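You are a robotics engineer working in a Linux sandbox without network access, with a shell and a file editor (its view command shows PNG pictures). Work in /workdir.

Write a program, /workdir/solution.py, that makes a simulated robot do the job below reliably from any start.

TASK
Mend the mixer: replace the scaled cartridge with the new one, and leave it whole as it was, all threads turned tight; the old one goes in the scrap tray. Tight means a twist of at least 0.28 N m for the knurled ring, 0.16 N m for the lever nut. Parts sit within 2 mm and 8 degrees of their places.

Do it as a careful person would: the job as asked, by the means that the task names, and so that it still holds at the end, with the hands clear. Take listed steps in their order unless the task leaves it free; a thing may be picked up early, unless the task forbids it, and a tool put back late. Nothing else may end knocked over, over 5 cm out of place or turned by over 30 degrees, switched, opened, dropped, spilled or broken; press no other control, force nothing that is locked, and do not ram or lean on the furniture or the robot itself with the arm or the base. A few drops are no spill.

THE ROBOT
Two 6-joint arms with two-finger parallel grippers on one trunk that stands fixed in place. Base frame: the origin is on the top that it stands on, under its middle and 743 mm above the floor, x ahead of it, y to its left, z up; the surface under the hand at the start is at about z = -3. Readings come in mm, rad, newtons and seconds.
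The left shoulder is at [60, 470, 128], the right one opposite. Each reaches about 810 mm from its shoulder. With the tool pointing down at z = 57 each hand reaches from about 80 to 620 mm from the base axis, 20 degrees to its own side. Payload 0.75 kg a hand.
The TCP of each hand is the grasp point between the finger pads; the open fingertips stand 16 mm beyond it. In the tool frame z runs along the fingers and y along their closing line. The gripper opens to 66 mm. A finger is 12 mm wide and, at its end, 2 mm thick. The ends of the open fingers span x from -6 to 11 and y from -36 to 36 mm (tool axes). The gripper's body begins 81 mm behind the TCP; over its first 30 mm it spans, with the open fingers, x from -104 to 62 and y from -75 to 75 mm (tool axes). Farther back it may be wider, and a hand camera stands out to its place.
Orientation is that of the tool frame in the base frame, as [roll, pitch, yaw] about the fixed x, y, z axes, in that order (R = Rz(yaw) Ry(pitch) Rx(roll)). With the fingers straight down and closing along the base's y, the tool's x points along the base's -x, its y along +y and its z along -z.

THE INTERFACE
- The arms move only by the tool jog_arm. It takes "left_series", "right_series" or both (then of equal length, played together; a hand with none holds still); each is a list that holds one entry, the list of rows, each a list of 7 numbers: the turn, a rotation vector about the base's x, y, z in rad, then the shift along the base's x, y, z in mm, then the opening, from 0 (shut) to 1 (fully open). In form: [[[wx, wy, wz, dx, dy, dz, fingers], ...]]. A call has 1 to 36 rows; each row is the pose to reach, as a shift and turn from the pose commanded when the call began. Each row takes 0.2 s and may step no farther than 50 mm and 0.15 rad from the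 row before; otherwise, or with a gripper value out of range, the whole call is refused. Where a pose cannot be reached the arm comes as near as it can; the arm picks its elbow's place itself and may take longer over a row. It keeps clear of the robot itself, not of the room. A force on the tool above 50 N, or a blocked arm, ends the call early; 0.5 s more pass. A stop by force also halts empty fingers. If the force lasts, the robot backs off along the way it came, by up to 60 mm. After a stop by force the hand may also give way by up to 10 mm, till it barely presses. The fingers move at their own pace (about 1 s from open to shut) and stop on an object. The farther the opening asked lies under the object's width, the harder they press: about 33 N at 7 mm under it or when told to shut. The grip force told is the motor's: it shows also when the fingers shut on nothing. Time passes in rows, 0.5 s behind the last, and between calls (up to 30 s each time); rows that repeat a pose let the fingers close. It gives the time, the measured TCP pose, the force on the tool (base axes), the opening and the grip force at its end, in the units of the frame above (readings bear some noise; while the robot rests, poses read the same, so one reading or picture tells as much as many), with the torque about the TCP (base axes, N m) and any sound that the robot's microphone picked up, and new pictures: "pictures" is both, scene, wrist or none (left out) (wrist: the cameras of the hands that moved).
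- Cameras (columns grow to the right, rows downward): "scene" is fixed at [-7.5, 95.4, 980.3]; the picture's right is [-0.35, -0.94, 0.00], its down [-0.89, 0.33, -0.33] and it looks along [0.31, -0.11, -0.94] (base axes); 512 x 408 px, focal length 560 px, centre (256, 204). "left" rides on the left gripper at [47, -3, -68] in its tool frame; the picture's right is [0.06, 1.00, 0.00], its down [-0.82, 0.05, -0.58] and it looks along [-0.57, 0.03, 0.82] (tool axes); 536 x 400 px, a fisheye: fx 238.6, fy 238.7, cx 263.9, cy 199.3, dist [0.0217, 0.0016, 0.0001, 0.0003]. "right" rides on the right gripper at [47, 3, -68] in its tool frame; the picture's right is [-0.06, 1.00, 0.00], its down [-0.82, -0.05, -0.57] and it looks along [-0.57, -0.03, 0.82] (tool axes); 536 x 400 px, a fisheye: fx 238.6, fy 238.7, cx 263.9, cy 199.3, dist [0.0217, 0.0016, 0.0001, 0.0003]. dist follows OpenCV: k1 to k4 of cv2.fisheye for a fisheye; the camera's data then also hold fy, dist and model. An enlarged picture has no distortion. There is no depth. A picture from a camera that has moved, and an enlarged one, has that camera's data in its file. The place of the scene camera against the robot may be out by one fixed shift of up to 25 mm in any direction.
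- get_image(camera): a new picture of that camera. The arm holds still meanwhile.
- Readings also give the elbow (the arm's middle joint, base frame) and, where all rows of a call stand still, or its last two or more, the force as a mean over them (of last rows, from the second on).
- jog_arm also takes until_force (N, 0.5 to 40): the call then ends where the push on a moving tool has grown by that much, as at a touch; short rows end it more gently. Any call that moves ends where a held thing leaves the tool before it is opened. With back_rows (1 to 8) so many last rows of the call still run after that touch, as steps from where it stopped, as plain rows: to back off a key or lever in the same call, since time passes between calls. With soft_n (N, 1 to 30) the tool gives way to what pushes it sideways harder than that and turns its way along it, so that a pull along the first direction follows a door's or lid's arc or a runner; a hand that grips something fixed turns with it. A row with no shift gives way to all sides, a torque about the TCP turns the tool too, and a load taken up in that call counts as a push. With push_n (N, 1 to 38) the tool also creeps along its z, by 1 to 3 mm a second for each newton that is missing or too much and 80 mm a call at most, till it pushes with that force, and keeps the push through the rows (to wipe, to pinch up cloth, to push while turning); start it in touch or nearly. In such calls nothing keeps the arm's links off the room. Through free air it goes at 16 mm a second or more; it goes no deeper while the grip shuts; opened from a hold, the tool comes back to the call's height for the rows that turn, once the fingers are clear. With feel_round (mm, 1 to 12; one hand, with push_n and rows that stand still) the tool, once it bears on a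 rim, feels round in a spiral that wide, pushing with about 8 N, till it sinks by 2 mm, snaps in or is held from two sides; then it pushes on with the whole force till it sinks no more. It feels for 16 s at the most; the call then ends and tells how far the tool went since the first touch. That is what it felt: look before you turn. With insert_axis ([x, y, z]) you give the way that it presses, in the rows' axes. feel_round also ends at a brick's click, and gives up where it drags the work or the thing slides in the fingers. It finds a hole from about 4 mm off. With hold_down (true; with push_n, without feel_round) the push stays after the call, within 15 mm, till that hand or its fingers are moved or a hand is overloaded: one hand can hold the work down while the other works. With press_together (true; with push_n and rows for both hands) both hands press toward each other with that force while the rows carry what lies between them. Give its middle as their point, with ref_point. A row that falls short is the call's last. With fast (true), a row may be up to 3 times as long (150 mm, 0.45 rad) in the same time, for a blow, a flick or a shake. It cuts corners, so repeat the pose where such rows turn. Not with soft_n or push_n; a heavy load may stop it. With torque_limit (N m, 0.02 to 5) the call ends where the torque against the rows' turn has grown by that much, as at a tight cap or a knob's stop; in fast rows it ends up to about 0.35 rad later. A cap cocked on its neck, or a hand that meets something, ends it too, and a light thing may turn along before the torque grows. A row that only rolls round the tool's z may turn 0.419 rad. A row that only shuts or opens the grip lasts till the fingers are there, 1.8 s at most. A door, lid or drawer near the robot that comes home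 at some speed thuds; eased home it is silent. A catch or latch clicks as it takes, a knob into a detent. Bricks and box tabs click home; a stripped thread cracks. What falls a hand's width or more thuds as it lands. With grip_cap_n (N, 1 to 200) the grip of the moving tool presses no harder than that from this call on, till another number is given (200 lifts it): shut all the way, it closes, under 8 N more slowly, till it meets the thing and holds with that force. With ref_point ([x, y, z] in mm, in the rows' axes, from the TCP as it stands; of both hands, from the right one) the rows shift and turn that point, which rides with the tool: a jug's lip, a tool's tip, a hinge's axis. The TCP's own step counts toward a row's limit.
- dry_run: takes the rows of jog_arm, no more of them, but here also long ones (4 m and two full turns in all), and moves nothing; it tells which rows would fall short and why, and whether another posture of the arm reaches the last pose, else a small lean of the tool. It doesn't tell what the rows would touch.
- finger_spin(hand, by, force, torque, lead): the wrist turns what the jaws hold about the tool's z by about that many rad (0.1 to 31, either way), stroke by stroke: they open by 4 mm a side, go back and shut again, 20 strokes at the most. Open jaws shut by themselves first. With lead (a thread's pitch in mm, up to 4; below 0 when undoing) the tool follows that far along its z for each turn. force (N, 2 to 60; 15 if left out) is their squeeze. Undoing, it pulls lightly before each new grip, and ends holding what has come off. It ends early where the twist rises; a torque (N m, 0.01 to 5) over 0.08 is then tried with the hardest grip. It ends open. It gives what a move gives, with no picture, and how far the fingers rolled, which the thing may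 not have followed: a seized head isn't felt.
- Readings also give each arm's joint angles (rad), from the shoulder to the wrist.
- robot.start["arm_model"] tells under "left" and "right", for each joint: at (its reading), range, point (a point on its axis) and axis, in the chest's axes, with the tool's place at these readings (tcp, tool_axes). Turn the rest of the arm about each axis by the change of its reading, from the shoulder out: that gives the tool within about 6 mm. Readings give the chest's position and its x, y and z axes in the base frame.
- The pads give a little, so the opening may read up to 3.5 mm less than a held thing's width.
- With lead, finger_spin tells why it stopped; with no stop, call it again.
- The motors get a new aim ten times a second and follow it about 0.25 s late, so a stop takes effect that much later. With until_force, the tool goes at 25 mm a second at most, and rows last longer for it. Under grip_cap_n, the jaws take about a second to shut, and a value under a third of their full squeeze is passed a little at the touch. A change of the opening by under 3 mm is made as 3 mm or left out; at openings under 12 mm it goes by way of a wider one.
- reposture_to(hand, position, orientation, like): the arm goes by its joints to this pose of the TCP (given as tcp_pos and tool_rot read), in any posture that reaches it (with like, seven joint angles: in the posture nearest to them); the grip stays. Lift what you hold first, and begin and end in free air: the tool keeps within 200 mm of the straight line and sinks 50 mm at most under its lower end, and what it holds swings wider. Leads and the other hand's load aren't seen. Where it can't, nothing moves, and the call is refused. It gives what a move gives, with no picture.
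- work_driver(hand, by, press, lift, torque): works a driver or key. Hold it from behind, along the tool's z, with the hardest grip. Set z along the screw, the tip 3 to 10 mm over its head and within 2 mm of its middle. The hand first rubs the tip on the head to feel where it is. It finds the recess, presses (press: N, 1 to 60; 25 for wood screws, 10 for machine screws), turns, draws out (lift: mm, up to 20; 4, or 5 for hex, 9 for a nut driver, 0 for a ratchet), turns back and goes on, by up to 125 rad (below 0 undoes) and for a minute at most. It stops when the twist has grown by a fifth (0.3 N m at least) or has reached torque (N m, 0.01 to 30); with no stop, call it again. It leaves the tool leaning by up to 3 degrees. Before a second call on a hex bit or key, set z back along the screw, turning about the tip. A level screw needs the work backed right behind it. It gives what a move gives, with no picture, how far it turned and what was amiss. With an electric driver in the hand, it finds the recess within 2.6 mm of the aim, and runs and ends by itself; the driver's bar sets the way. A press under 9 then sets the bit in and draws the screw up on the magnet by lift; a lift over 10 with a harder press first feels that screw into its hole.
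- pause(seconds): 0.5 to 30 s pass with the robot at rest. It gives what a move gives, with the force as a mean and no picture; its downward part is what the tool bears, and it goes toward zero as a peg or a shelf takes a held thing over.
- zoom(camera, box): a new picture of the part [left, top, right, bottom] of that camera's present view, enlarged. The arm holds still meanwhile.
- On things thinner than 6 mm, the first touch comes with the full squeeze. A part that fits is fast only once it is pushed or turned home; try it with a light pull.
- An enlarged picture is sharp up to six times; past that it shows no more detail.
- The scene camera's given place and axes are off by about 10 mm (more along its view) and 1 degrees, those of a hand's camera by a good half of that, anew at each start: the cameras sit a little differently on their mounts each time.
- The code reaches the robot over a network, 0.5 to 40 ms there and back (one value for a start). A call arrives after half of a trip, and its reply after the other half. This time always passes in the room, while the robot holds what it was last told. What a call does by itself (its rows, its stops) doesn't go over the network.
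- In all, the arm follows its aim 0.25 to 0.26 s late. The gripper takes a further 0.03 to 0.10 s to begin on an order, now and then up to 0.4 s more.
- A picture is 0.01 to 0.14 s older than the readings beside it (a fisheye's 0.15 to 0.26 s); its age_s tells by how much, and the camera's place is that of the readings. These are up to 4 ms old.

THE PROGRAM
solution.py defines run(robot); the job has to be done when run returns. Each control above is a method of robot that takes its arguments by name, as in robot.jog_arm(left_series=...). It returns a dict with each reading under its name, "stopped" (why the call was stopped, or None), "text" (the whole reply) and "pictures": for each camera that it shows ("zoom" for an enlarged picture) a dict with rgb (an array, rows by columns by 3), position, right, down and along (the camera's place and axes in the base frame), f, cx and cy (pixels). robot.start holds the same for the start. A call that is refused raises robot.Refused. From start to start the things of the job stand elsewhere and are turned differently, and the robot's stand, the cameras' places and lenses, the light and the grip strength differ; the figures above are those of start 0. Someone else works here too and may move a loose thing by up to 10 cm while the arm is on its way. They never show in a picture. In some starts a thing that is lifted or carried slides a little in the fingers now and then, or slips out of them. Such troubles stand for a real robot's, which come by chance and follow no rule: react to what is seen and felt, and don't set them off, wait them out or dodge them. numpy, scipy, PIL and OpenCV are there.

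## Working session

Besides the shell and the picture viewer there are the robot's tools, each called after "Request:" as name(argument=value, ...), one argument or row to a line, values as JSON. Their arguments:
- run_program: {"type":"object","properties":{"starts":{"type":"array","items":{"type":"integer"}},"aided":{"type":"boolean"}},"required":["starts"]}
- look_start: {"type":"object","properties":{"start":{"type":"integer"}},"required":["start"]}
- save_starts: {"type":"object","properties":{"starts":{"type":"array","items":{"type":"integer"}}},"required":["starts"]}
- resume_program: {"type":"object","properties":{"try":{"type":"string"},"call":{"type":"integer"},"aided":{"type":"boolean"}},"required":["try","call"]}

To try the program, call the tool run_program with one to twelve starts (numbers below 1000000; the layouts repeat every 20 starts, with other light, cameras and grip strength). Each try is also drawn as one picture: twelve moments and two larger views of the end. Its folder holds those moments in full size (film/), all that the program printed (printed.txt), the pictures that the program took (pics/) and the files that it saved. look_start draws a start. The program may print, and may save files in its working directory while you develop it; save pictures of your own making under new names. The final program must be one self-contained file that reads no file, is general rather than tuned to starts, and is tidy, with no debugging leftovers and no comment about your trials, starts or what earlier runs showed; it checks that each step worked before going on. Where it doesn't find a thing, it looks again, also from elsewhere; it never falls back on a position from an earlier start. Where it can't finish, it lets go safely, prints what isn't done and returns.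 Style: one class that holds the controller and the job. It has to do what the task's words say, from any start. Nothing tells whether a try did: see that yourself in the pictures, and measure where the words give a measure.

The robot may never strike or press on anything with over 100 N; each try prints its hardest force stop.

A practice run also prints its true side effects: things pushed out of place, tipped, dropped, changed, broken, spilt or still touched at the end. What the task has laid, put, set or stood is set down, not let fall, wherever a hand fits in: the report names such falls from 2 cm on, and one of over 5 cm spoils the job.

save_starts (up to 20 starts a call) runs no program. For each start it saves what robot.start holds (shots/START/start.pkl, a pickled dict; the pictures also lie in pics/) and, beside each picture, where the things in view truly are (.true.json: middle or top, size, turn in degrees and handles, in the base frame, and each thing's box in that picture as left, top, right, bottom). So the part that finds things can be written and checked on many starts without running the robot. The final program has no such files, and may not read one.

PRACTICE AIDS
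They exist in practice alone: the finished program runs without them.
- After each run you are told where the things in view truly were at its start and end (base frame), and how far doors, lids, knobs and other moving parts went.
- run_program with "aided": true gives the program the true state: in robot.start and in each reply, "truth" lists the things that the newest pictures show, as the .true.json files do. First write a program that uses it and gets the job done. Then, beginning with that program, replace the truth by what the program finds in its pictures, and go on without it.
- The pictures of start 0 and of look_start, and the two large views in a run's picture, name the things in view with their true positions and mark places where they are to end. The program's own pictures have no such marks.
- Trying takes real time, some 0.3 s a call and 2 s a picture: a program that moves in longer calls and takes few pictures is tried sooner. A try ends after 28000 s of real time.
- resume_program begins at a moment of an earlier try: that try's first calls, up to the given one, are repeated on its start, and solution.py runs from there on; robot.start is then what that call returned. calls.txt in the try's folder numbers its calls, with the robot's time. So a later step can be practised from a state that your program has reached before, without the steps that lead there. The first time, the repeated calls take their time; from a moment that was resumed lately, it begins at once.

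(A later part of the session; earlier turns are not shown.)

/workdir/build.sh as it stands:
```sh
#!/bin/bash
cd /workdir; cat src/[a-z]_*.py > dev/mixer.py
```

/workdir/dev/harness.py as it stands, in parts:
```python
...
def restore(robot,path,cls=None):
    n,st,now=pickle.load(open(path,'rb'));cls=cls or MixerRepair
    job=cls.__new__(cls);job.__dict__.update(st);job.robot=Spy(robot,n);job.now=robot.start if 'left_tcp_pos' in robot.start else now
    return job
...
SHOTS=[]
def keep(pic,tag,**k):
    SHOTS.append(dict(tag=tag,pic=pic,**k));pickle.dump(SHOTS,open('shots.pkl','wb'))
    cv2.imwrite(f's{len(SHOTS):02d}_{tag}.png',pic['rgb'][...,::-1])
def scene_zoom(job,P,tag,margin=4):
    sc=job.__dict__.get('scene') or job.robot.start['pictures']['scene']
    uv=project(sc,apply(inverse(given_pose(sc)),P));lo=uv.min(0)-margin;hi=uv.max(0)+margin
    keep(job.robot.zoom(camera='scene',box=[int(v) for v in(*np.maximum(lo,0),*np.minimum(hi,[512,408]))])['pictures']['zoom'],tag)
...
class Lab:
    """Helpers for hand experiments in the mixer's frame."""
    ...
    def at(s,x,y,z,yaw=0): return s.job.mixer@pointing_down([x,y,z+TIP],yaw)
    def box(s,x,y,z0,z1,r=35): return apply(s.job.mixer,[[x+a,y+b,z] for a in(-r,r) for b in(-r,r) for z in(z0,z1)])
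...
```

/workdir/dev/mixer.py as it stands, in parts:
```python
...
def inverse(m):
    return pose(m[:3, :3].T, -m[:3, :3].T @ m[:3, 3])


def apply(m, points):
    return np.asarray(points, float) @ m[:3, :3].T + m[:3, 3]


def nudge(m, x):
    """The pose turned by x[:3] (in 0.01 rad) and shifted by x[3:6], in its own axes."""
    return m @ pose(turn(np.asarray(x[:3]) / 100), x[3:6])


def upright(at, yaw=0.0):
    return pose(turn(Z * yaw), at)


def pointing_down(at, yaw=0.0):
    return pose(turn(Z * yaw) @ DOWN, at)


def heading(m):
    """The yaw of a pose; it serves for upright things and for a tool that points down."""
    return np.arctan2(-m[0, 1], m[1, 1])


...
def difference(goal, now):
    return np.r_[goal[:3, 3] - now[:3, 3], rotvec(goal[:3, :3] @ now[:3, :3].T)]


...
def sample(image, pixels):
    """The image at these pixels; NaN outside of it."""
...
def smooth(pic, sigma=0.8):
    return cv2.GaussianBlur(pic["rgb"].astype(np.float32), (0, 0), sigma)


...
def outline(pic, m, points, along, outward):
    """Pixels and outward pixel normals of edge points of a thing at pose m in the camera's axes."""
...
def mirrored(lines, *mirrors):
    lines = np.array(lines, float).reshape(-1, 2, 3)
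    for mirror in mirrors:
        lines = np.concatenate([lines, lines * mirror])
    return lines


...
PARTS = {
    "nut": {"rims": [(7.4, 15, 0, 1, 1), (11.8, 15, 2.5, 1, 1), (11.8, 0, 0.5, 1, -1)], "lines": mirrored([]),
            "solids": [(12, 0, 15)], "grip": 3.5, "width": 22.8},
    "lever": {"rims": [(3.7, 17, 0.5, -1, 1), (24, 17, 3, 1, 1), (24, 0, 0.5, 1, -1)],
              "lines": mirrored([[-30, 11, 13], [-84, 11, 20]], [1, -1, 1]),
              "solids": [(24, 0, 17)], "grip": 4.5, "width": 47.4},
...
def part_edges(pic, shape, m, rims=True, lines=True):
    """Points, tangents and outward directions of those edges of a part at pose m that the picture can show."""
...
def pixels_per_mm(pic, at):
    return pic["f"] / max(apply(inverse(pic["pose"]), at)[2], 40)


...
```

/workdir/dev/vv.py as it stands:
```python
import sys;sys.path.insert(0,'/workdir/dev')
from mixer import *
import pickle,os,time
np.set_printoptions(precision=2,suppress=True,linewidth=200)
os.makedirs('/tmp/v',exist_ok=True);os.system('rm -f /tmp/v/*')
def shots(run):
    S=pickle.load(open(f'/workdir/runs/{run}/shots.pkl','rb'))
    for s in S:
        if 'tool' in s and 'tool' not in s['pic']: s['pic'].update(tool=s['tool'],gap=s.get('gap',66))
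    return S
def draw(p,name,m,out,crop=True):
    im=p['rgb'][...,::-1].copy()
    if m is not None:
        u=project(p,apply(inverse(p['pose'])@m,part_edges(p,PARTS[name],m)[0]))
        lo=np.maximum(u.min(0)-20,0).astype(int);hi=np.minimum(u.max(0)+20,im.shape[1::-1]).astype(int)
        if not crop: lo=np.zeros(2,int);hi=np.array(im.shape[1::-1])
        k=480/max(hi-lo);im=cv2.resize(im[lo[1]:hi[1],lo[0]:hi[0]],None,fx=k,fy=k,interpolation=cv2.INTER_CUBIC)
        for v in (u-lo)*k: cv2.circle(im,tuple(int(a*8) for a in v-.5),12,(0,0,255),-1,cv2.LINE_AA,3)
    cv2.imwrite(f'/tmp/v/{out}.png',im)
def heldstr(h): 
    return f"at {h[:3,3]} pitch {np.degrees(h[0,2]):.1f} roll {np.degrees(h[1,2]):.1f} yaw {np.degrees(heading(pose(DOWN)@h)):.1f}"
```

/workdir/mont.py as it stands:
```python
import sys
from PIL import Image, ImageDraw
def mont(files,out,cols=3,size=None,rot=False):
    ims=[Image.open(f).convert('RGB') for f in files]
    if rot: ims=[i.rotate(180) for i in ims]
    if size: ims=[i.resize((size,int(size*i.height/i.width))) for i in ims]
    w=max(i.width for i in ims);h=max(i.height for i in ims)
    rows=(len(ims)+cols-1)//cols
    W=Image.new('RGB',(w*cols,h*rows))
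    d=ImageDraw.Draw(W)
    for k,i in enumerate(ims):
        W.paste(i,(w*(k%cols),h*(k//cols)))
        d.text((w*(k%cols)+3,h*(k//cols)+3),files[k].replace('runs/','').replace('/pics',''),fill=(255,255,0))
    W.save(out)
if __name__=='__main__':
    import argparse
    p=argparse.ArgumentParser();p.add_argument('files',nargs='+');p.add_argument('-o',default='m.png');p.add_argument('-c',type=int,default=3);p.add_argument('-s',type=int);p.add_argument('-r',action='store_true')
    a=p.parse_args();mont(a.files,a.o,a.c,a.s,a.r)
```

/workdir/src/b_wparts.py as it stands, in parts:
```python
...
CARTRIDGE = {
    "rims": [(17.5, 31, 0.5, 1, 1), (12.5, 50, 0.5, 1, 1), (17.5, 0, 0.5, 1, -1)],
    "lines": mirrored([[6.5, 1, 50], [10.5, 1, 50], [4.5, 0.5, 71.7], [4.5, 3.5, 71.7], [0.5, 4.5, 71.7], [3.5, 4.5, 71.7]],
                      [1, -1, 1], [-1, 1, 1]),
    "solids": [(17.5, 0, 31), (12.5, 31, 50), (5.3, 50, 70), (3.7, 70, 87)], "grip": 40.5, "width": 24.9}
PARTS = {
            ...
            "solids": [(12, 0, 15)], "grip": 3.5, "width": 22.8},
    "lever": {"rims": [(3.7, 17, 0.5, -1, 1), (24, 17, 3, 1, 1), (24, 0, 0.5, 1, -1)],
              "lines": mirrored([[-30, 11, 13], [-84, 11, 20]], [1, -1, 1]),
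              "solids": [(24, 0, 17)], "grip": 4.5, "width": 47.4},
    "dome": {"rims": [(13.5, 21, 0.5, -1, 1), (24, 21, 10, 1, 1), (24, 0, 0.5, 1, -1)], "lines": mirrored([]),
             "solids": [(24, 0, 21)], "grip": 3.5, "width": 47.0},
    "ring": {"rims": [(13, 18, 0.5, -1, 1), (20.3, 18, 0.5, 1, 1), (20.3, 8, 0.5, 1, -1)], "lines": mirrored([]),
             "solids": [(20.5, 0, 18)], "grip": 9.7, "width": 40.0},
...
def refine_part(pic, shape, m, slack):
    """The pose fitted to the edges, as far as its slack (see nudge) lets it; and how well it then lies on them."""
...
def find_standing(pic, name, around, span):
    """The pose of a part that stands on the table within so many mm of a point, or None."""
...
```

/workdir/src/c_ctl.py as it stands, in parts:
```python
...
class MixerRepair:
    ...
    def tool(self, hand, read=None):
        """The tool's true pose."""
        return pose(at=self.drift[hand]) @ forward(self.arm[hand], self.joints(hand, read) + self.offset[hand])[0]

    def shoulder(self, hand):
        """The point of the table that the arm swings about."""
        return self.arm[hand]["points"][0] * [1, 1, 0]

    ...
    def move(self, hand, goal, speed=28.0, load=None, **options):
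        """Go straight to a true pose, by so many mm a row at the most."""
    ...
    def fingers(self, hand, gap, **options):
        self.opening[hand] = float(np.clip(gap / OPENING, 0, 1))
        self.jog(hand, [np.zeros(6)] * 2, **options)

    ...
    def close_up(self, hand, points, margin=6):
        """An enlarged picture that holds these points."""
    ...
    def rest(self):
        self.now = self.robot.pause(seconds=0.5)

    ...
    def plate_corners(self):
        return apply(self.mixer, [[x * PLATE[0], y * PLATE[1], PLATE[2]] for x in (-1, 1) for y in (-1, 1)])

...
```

View /workdir/m.png

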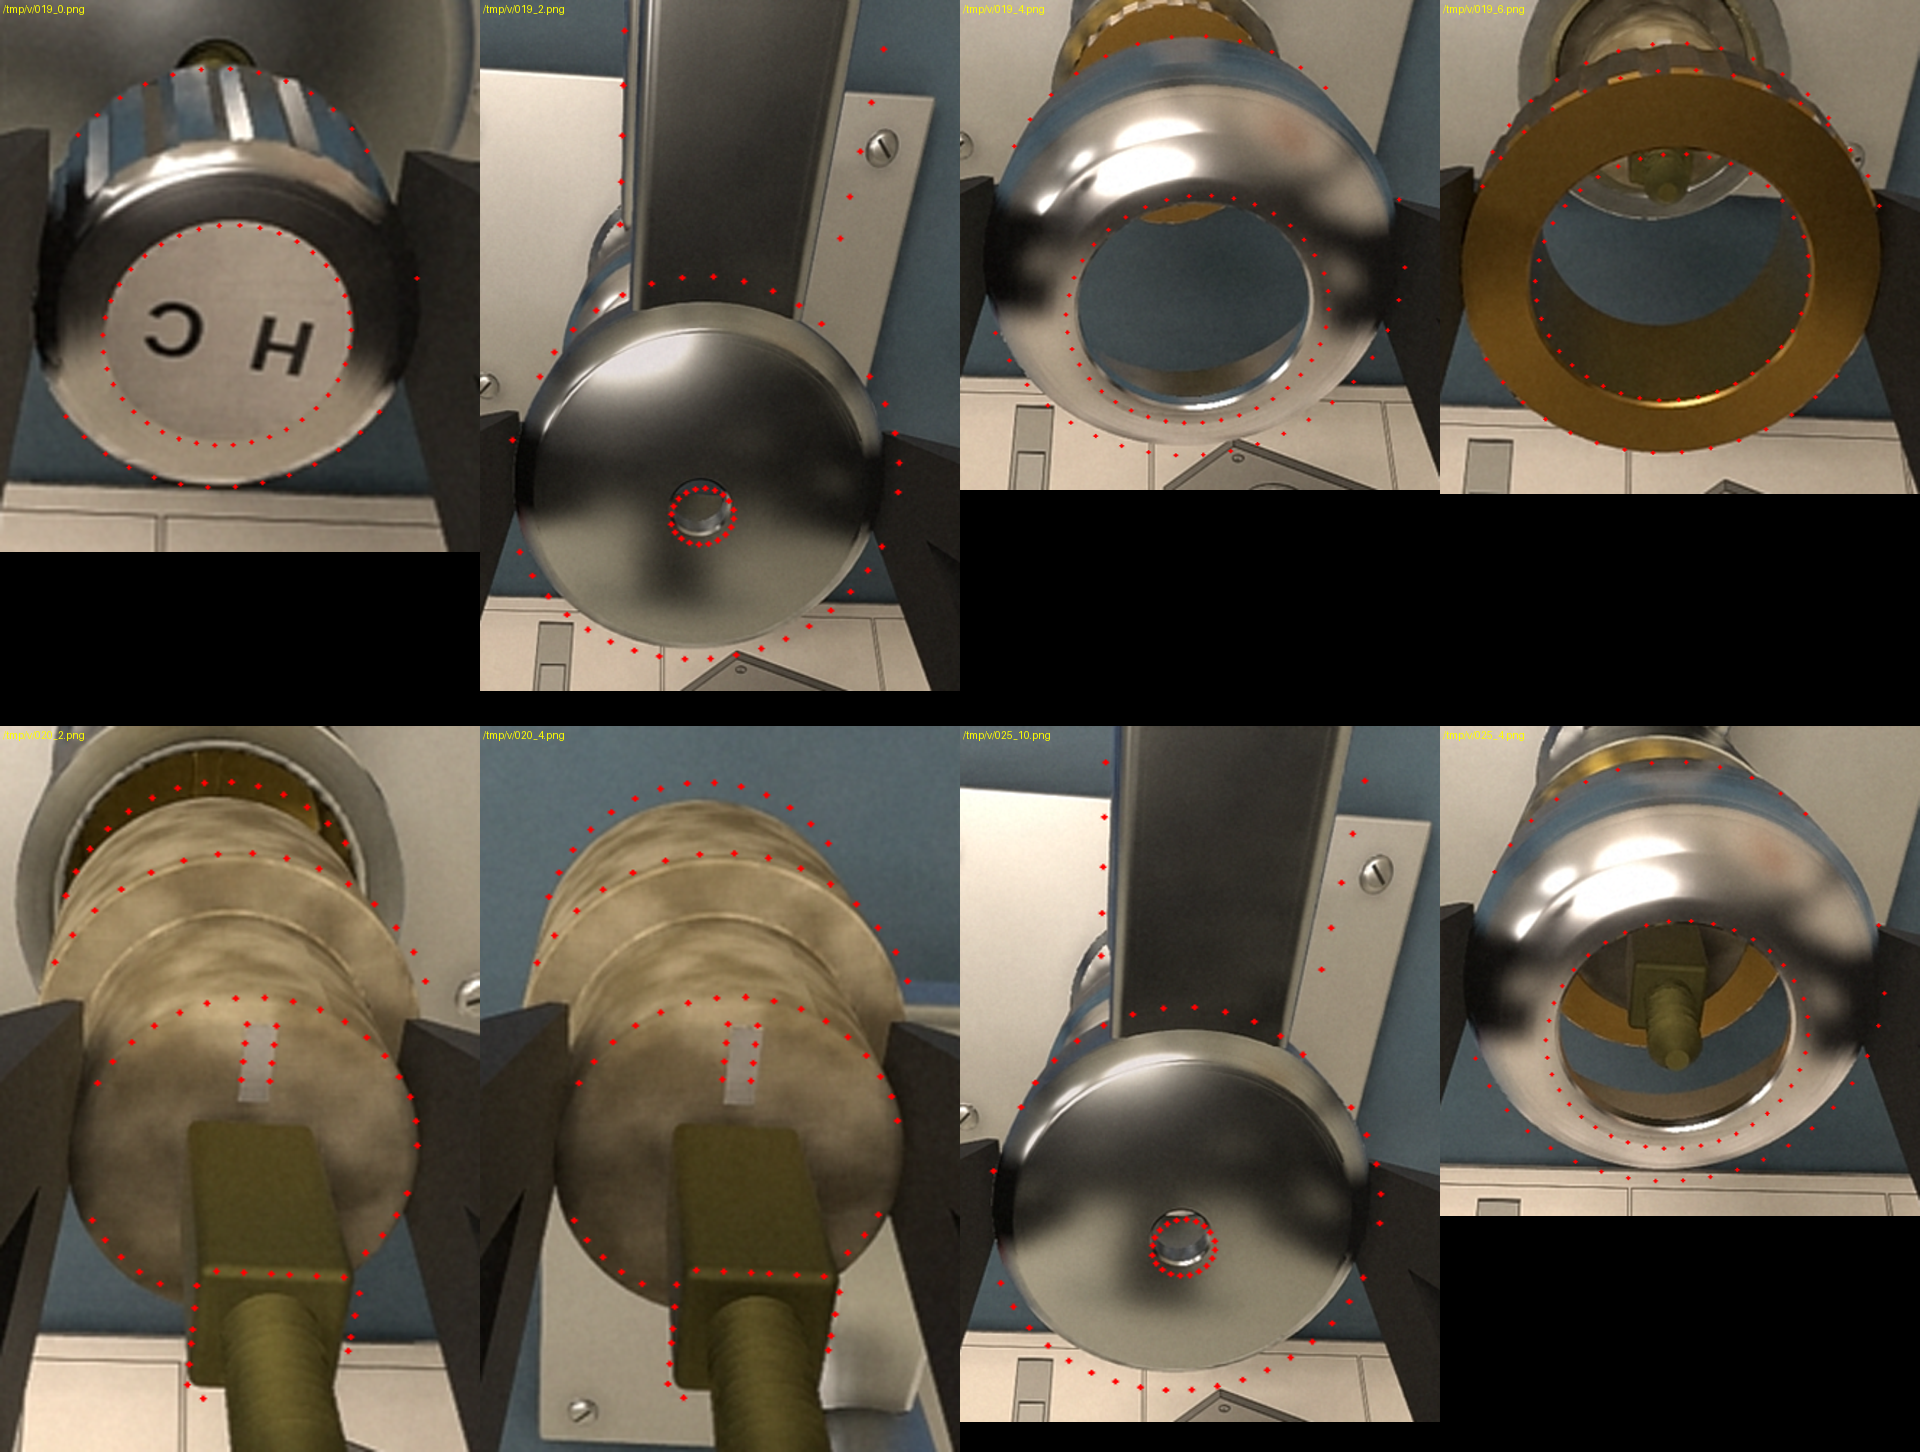

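```bash
cd /workdir && cat > solution.py <<'EOF'
import sys; sys.path.insert(0,'/workdir/dev')
from harness import *
def run(robot):
    job=restore(robot,'/workdir/runs/019_start5/cp_old.pkl');h='left';R=job.robot
    L=Lab(job,5);at=L.at
    job.fingers(h,66);job.move(h,at(0,0,200))
    for name,x,y in(('nut',19.2,129.9),('lever',-39.4,200.2),('dome',-80.5,130.8),('ring',58.6,190.8)):
        job.move(h,at(x,y,200));r=60 if name=='lever' else 32
        for dx,z,yaw,span in((0,200,0,130),(0,200,-1.5,130),(45,90,0,r),(0,40,0,r),(0,40,-1.5,r),(0,40,-3,r),(0,40,1.5,r),(0,25,1.5,r),(0,25,-3,r),(0,25,0,r),(0,PARTS[name]['grip']+1,0,r)):
            job.move(h,at(x+dx,y,z,yaw));keep(job.close_up(h,L.box(x,y,0,20,span),0),name,mixer=job.mixer,at=apply(job.mixer,[x,y,0]),span=span)
        job.move(h,at(x,y,200));scene_zoom(job,L.box(x,y,0,20,r),name+'S')
    job.move(h,at(-150,-20,160));
    for yaw in(0,-.8,-1.6,-2.4):
        job.move(h,at(-150,-20,160,yaw));job.rest();scene_zoom(job,L.box(-150,-20,160,330,75),'hand');SHOTS[-1]['handpose']=job.tool(h)
    job.move(h,pointing_down(job.shoulder(h)+[120,-150,300]));scene_zoom(job,np.vstack([job.plate_corners(),L.box(-100,0,0,160)]),'mixerS');SHOTS[-1]['mixer']=job.mixer
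    pickle.dump(SHOTS,open('shots.pkl','wb'))
EOF
```

```text
(no output)
```

Request:
resume_program(
  try="019_start5",
  call=214,
  aided=true,
)

```text
start 5: the program ran to its end; ended at 616 s after 173 calls; force stops 0; side effects: none; picture: runs/027_start5/film.png
truly, at the start (base frame, mm): new cartridge middle [273.0, -53.0, 42.0], turned -56.0 degrees; mixer lever middle [288.0, 76.0, 139.0], turned -85.0 degrees; dome cover middle [321.0, 79.0, 117.0], turned -85.0 degrees; lever nut middle [321.0, 79.0, 153.0], turned 29.0 degrees; scrap tray top [459.0, -159.0, 3.0], turned -158.0 degrees; leaflet middle [547.0, 210.0, 131.0], turned -84.0 degrees; scrap tray middle [459.0, -159.0, 14.0], turned -158.0 degrees
truly, at the end (base frame, mm): new cartridge middle [273.0, -53.0, 42.0], turned -56.0 degrees; mixer lever middle [230.0, 274.0, 9.0], turned -85.0 degrees; knurled ring middle [361.0, 275.0, 8.0], turned -8.0 degrees; dome cover middle [228.0, 204.0, 9.0], turned -85.0 degrees; lever nut middle [327.0, 212.0, 6.0], turned -92.0 degrees; scaled cartridge middle [321.0, 79.0, 112.0], turned -85.0 degrees; scrap tray top [459.0, -159.0, 3.0], turned -158.0 degrees; scrap tray middle [459.0, -159.0, 14.0], turned -158.0 degrees; leaflet middle [547.0, 210.0, 131.0], turned -84.0 degrees
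```

```bash
cd /workdir && python mont.py runs/027_start5/s*{S,hand}.png runs/027_start5/s{15,16,18,27,28,39}_*.png -c 5 -s 384
```

```text
(no output)
```

View /workdir/m.png

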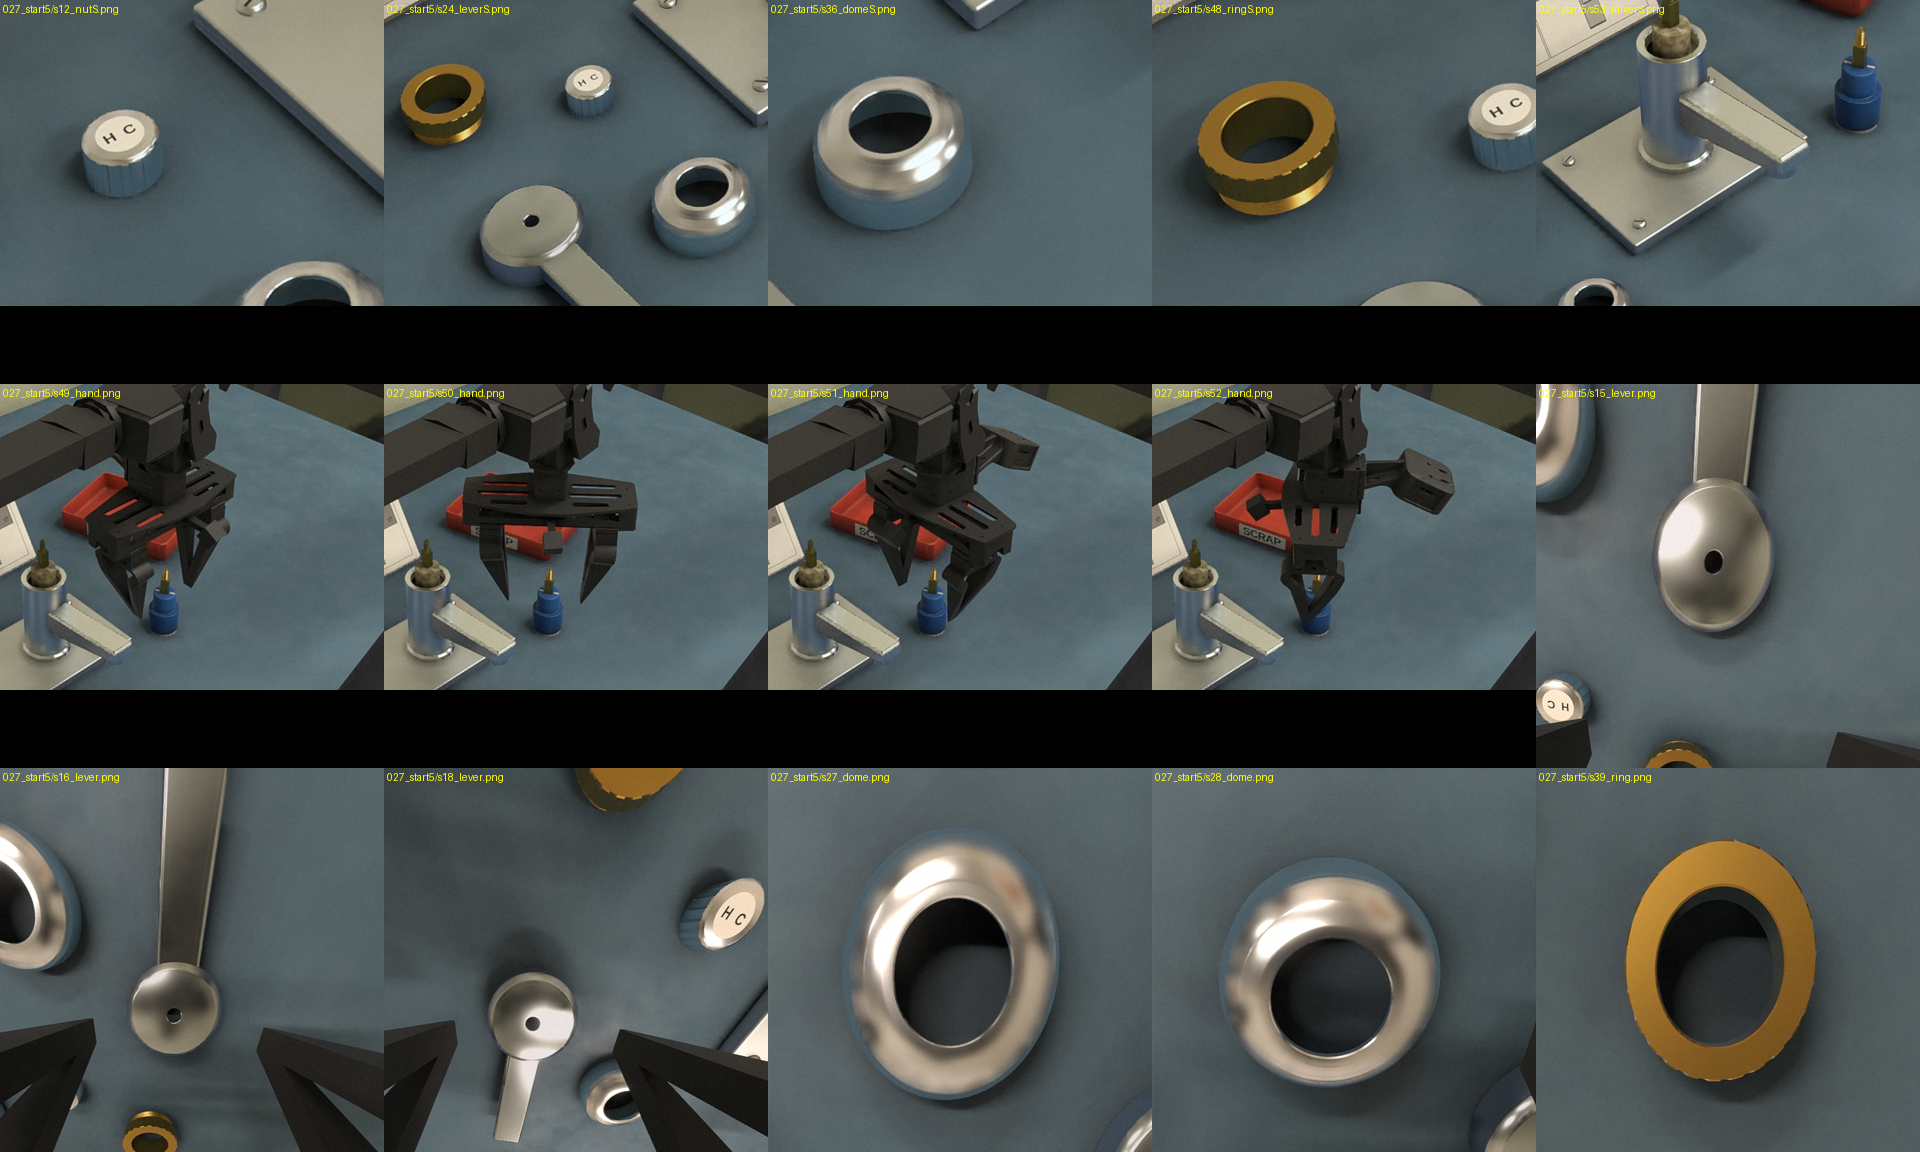

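```bash
cd /workdir && python - <<'EOF'
s=open('src/b_wparts.py').read()
s=s.replace('''"rims": [(17.5, 31, 0.5, 1, 1), (12.5, 50, 0.5, 1, 1), (17.5, 0, 0.5, 1, -1)],''','''"rims": [(17.5, 31, 0.5, 1, 1), (12.5, 50, 0.5, 1, 1), (17.5, 4, 0.5, 1, -1), (1.2, 87, 0, 1, 1)],''')
s=s.replace('''[(3.7, 17, 0.5, -1, 1), (24, 17, 3, 1, 1), (24, 0, 0.5, 1, -1)]''','''[(3.5, 16, 0.3, -1, 1), (23.7, 14, 3, 1, 1), (23.7, 0, 0.5, 1, -1)]''').replace("[[-30, 11, 13], [-84, 11, 20]]","[[-30, 10, 10], [-84, 10, 20]]")
s=s.replace("[(13.5, 21, 0.5, -1, 1), (24, 21, 10, 1, 1), (24, 0, 0.5, 1, -1)]","[(12.5, 21, 0.5, -1, 1), (23.5, 20, 10, 1, 1), (23.5, 0, 0.5, 1, -1)]").replace("(13, 18, 0.5, -1","(13.2, 18, 0.5, -1").replace("(3.7, 70, 87)","(3.5, 70, 84)")
open('src/b_wparts.py','w').write(s)
EOF
./build.sh; cat > dev/t14.py <<'EOF'
from vv import *
S=shots('027_start5')
for name in('nut','lever','dome','ring'):
    for k,s in enumerate([s for s in S if s['tag']==name]):
        at=s['at']-Z*1.5
        m,sc=find_standing(s['pic'],name,at,130 if s['span']>100 else 15)
        txt=''
        if k>6 and m is not None:
            m2,sc2=refine_part(s['pic'],PARTS[name],m,lambda m,x:nudge(m,x));txt=(difference(m2,m)*[1,1,1,57,57,57]).round(1),round(sc2,2)
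        print(name,k,round(sc,2),None if m is None else ((m[:3,3]-at)[:2].round(1),round(np.degrees(heading(m)),1)),txt)
        if k in(2,7,10) or name=='lever' and k in(3,5,8): draw(s['pic'],name,m,f'{name}{k:02d}')
EOF
cd dev; python t14.py | sed 's/np.float64//g;s/array//g'; cd ..; python mont.py /tmp/v/{l,d}*.png /tmp/v/ring10.png -c 5 -s 384
```

```text
nut 0 0.9 (([-1.7,  2. ]), (-7.2)) 
nut 1 0.86 (([-1.2,  1.7]), (7.3)) 
nut 2 0.93 (([-0.3,  1.3]), (3.2)) 
nut 3 0.95 (([-0.4,  0.6]), (2.8)) 
nut 4 0.91 (([-0.6,  0.3]), (1.9)) 
nut 5 0.75 (([-0.6,  0.8]), (-8.6)) 
nut 6 0.94 (([-0.6,  1. ]), (3.5)) 
nut 7 0.95 (([-0.3,  0.7]), (-3.2)) (([-0. , -0.2,  0.1, -0.6,  0.1,  0. ]), (0.94))
nut 8 0.75 (([-0.5,  0.6]), (-9.3)) (([-0.3, -0.2, -1.4,  0.3, -0.8, -0.1]), (0.76))
nut 9 0.95 (([-0.2,  0.7]), (-2.6)) (([-0.2, -0.1,  0.4, -0.3,  0.4, -0. ]), (0.95))
nut 10 0.93 (([-0.3,  0.4]), (3.0)) (([ 0. ,  0. , -0.2,  0. ,  0.3, -0. ]), (0.93))
lever 0 0.88 (([-1.6,  2.3]), (4.5)) 
lever 1 0.94 (([-1.6,  1.7]), (4.6)) 
lever 2 0.83 (([-0.5,  0.8]), (3.1)) 
lever 3 0.75 (([-0.2,  0.6]), (3.4)) 
lever 4 0.85 (([-0.5, -0.1]), (6.0)) 
lever 5 0.84 (([-1. , -0.1]), (3.6)) 
lever 6 0.85 (([-0.7,  0.4]), (2.2)) 
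lever 7 0.83 (([-0.7,  0.6]), (2.1)) (([-0.2,  2.8, -4.4,  3.8,  0.2,  0.3]), (0.87))
lever 8 0.84 (([-0.7, -0.3]), (3.6)) (([-2.2, -1.1, -4.3, -1.2,  1.8, -0.2]), (0.88))
lever 9 0.75 (([-0.3,  0.3]), (3.3)) (([ 1.3,  0.6, -2. ,  1.6, -1.8,  0.2]), (0.83))
lever 10 0.73 (([0.1, 0.1]), (3.3)) (([ 1. ,  0.6, -1.1,  1.8, -1.9,  0.1]), (0.74))
dome 0 0.94 (([-0.7,  2.6]), (4.3)) 
dome 1 0.93 (([-0.9,  2.2]), (-10.3)) 
dome 2 0.74 (([0.3, 1.3]), (10.8)) 
dome 3 0.86 (([0.3, 0.4]), (-11.3)) 
dome 4 0.87 (([0.2, 0.4]), (-8.1)) 
dome 5 0.85 (([0.1, 0.5]), (-7.3)) 
dome 6 0.86 (([0. , 0.5]), (-11.4)) 
dome 7 0.88 (([0.2, 0.3]), (-10.5)) (([-0.4, -0.1, -1.3, -1.9,  0.7,  0.1]), (0.92))
dome 8 0.83 (([0.3, 0.5]), (-5.9)) (([-0.1,  0.1, -0.9,  0.9, -1.2,  0. ]), (0.87))
dome 9 0.88 (([0.1, 0.7]), (9.6)) (([ 0.4,  1.1, -1.3,  2.8,  1. ,  0.1]), (0.81))
dome 10 0.82 (([0.1, 0.6]), (0.3)) (([-0.1, -0.2, -0.8, -0.3,  1.4, -0.2]), (0.84))
ring 0 0.96 (([-2.1,  1.1]), (-0.0)) 
ring 1 0.98 (([-2.1,  1. ]), (0.0)) 
ring 2 0.95 (([-0.7,  0.7]), (0.1)) 
ring 3 0.92 (([-0.4,  0.2]), (0.0)) 
ring 4 0.91 (([-0.4, -0.1]), (-0.1)) 
ring 5 0.94 (([-0.9,  0.2]), (4.5)) 
ring 6 0.9 (([-0.3,  0.5]), (0.0)) 
ring 7 0.89 (([-0.6,  0.4]), (0.1)) (([ 0. ,  0.1,  0.2,  1. ,  0. , -0. ]), (0.91))
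ring 8 0.9 (([-0.6,  0.3]), (-0.1)) (([-0.4, -0.7, -0.5, -2.8,  1. , -0.1]), (0.91))
ring 9 0.93 (([-0.6,  0.4]), (0.2)) (([ 0.2,  0.1, -0.1,  0.5, -0.7, -0. ]), (0.93))
ring 10 0.91 (([-0. ,  0.2]), (0.0)) (([ 0.1,  0. ,  0.1,  0.3, -0.8,  0. ]), (0.92))
```

View /workdir/m.png

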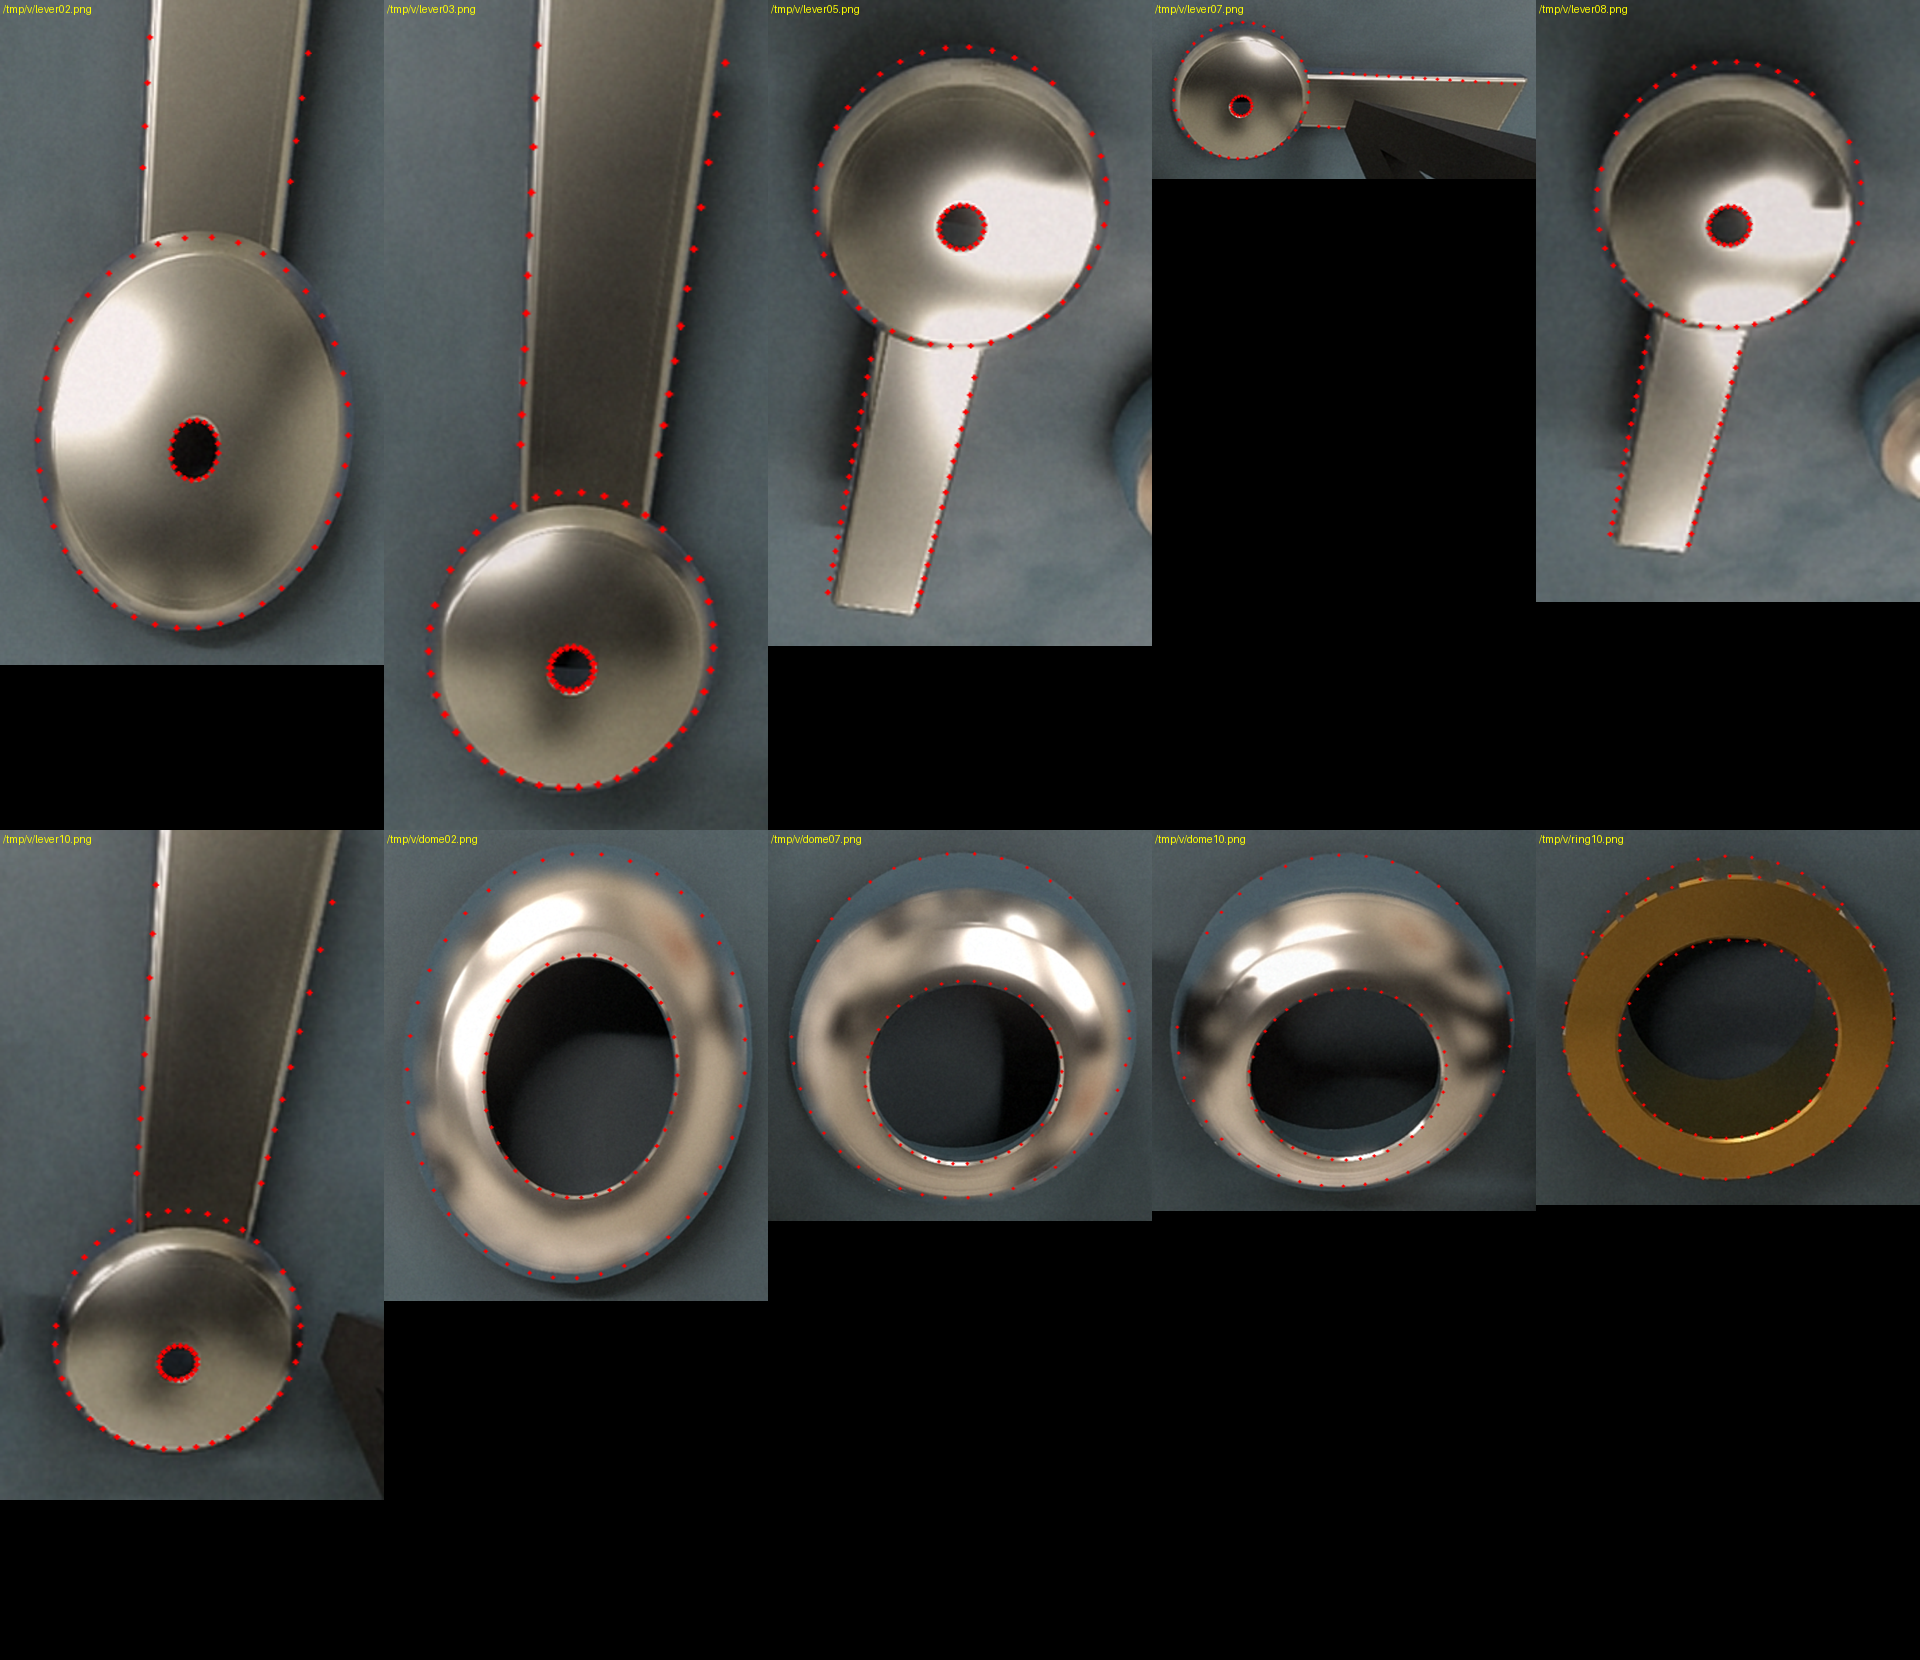

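```bash
cd /workdir && cat > dev/t15.py <<'EOF'
from vv import *
import itertools
S=shots('027_start5')
POS={'nut':(-.4,.65),'lever':(-.4,.3),'dome':(.2,.5),'ring':(-.5,.3)}
def prep(name):
    V=[]
    for k,s in enumerate([s for s in S if s['tag']==name]):
        if k<2: continue
        p=s['pic'];m=upright(s['at']+[*POS[name],-1.5],np.radians(3.5))
        if k==2: m[1,3]+=.6
        sc=pixels_per_mm(p,m[:3,3]);V.append((p,m,np.sqrt(smooth(p,.18*sc)+5),sc))
    return V
def strength(V,shape,rims):
    tot=[]
    for p,m,im,sc in V:
        e=part_edges(p,shape,m,rims=rims,lines=not rims)
        if e.shape[1]<3: continue
        u,n=outline(p,inverse(p['pose'])@m,*e)
        tot.append(np.nanmean(np.sqrt(np.linalg.norm(sample(im,u+n*.25*sc)-sample(im,u-n*.25*sc),axis=1))))
    return np.nanmean(tot) if tot else 0
def scan(V,tag,rs,zs,rho,side,face):
    R=sorted([(strength(V,dict(rims=[(r,z,rho,side,face)],lines=mirrored([]),solids=[]),True),r,z) for r in rs for z in zs],reverse=True);out=[]
    for v in R:
        if all(abs(v[1]-o[1])>.7 or abs(v[2]-o[2])>2 for o in out): out.append(v)
    print(tag,rho,np.array(out[:3]).tolist() and [tuple(np.round(o,2).tolist()) for o in out[:3]])
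A=np.arange
V=prep('lever')
scan(V,'lever hole',A(3,4.3,.15),A(13,19,.5),.3,-1,1)
scan(V,'lever crease',A(19.5,24.4,.3),A(7,17,.7),0,1,1)
scan(V,'lever sky',A(22.5,24.6,.3),A(7,17,.7),1,1,1)
R=sorted([(strength(V,dict(rims=[(1,1,0,1,1)],lines=mirrored([[-30,w,a],[-82,w,b]],[1,-1,1]),solids=[]),False),w,a,b) for w in A(8.2,9.7,.3) for a in A(8,14,1) for b in A(17,24,1)],reverse=True);print(np.array(R[:3]))
V=prep('dome')
scan(V,'dome hole',A(11.6,13.2,.2),A(18,22,.5),.5,-1,1)
for rho in(6,10,14): scan(V,'dome sky',A(23.1,24.5,.3),A(8+rho*.7,16+rho*.7,.8),rho,1,1)
scan(V,'dome foot',A(23.1,24.5,.2),A(-1.5,2,.5),.5,1,-1)
V=prep('ring')
scan(V,'ring hole',A(12.6,14,.2),A(16.5,19.5,.5),.5,-1,1);scan(V,'ring hole',A(12.6,14,.2),A(16.5,19.5,.5),0,-1,1);scan(V,'ring top',A(19.6,21,.2),A(16.5,19.5,.5),.5,1,1);scan(V,'ring under',A(19.6,21,.2),A(5,10,.5),.5,1,-1)
V=prep('nut')
scan(V,'disc',A(7,7.9,.1),A(14,16.1,.25),0,1,1);scan(V,'sky',A(11.2,12.4,.2),A(12,16.1,.5),2.5,1,1);scan(V,'foot',A(11.2,12.4,.2),A(-1,2.1,.5),.5,1,-1)
EOF
cd dev; python t15.py 2>&1 | grep -v Warn
```

```text
lever hole 0.3 [(2.06, 3.45, 17.0), (1.2, 3.0, 14.5), (1.16, 4.2, 15.0)]
lever crease 0 [(1.27, 21.0, 16.8), (1.26, 23.1, 13.3), (1.17, 21.9, 15.4)]
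lever sky 1 [(1.28, 22.5, 14.7), (1.26, 23.4, 13.3), (1.09, 24.3, 11.9)]
[[ 1.36  9.4  13.   23.  ]
 [ 1.35  9.4  13.   20.  ]
 [ 1.35  8.5  11.   17.  ]]
dome hole 0.5 [(2.06, 12.2, 20.5), (1.43, 12.8, 18.0), (1.14, 13.0, 20.5)]
dome sky 6 [(1.02, 24.0, 17.0), (0.99, 23.1, 17.0), (0.97, 24.3, 14.6)]
dome sky 10 [(1.07, 23.1, 19.8), (1.02, 24.0, 20.6), (0.99, 24.3, 18.2)]
dome sky 14 [(1.09, 23.1, 22.6), (1.01, 24.3, 21.0), (0.98, 24.3, 23.4)]
dome foot 0.5 [(1.02, 23.7, 0.5)]
ring hole 0.5 [(2.02, 13.4, 18.0), (0.85, 12.6, 19.0), (0.62, 12.6, 16.5)]
ring hole 0 [(2.0, 13.6, 18.0), (1.02, 12.8, 19.0), (0.71, 12.8, 16.5)]
ring top 0.5 [(1.65, 20.2, 18.5)]
ring under 0.5 [(0.9, 19.6, 6.0), (0.88, 20.0, 8.5), (0.46, 20.4, 6.0)]
disc 0 [(1.8, 7.4, 15.5)]
sky 2.5 [(1.82, 11.8, 14.5), (1.18, 12.4, 12.0), (0.85, 11.6, 12.0)]
foot 0.5 [(1.12, 11.8, 1.0)]
```

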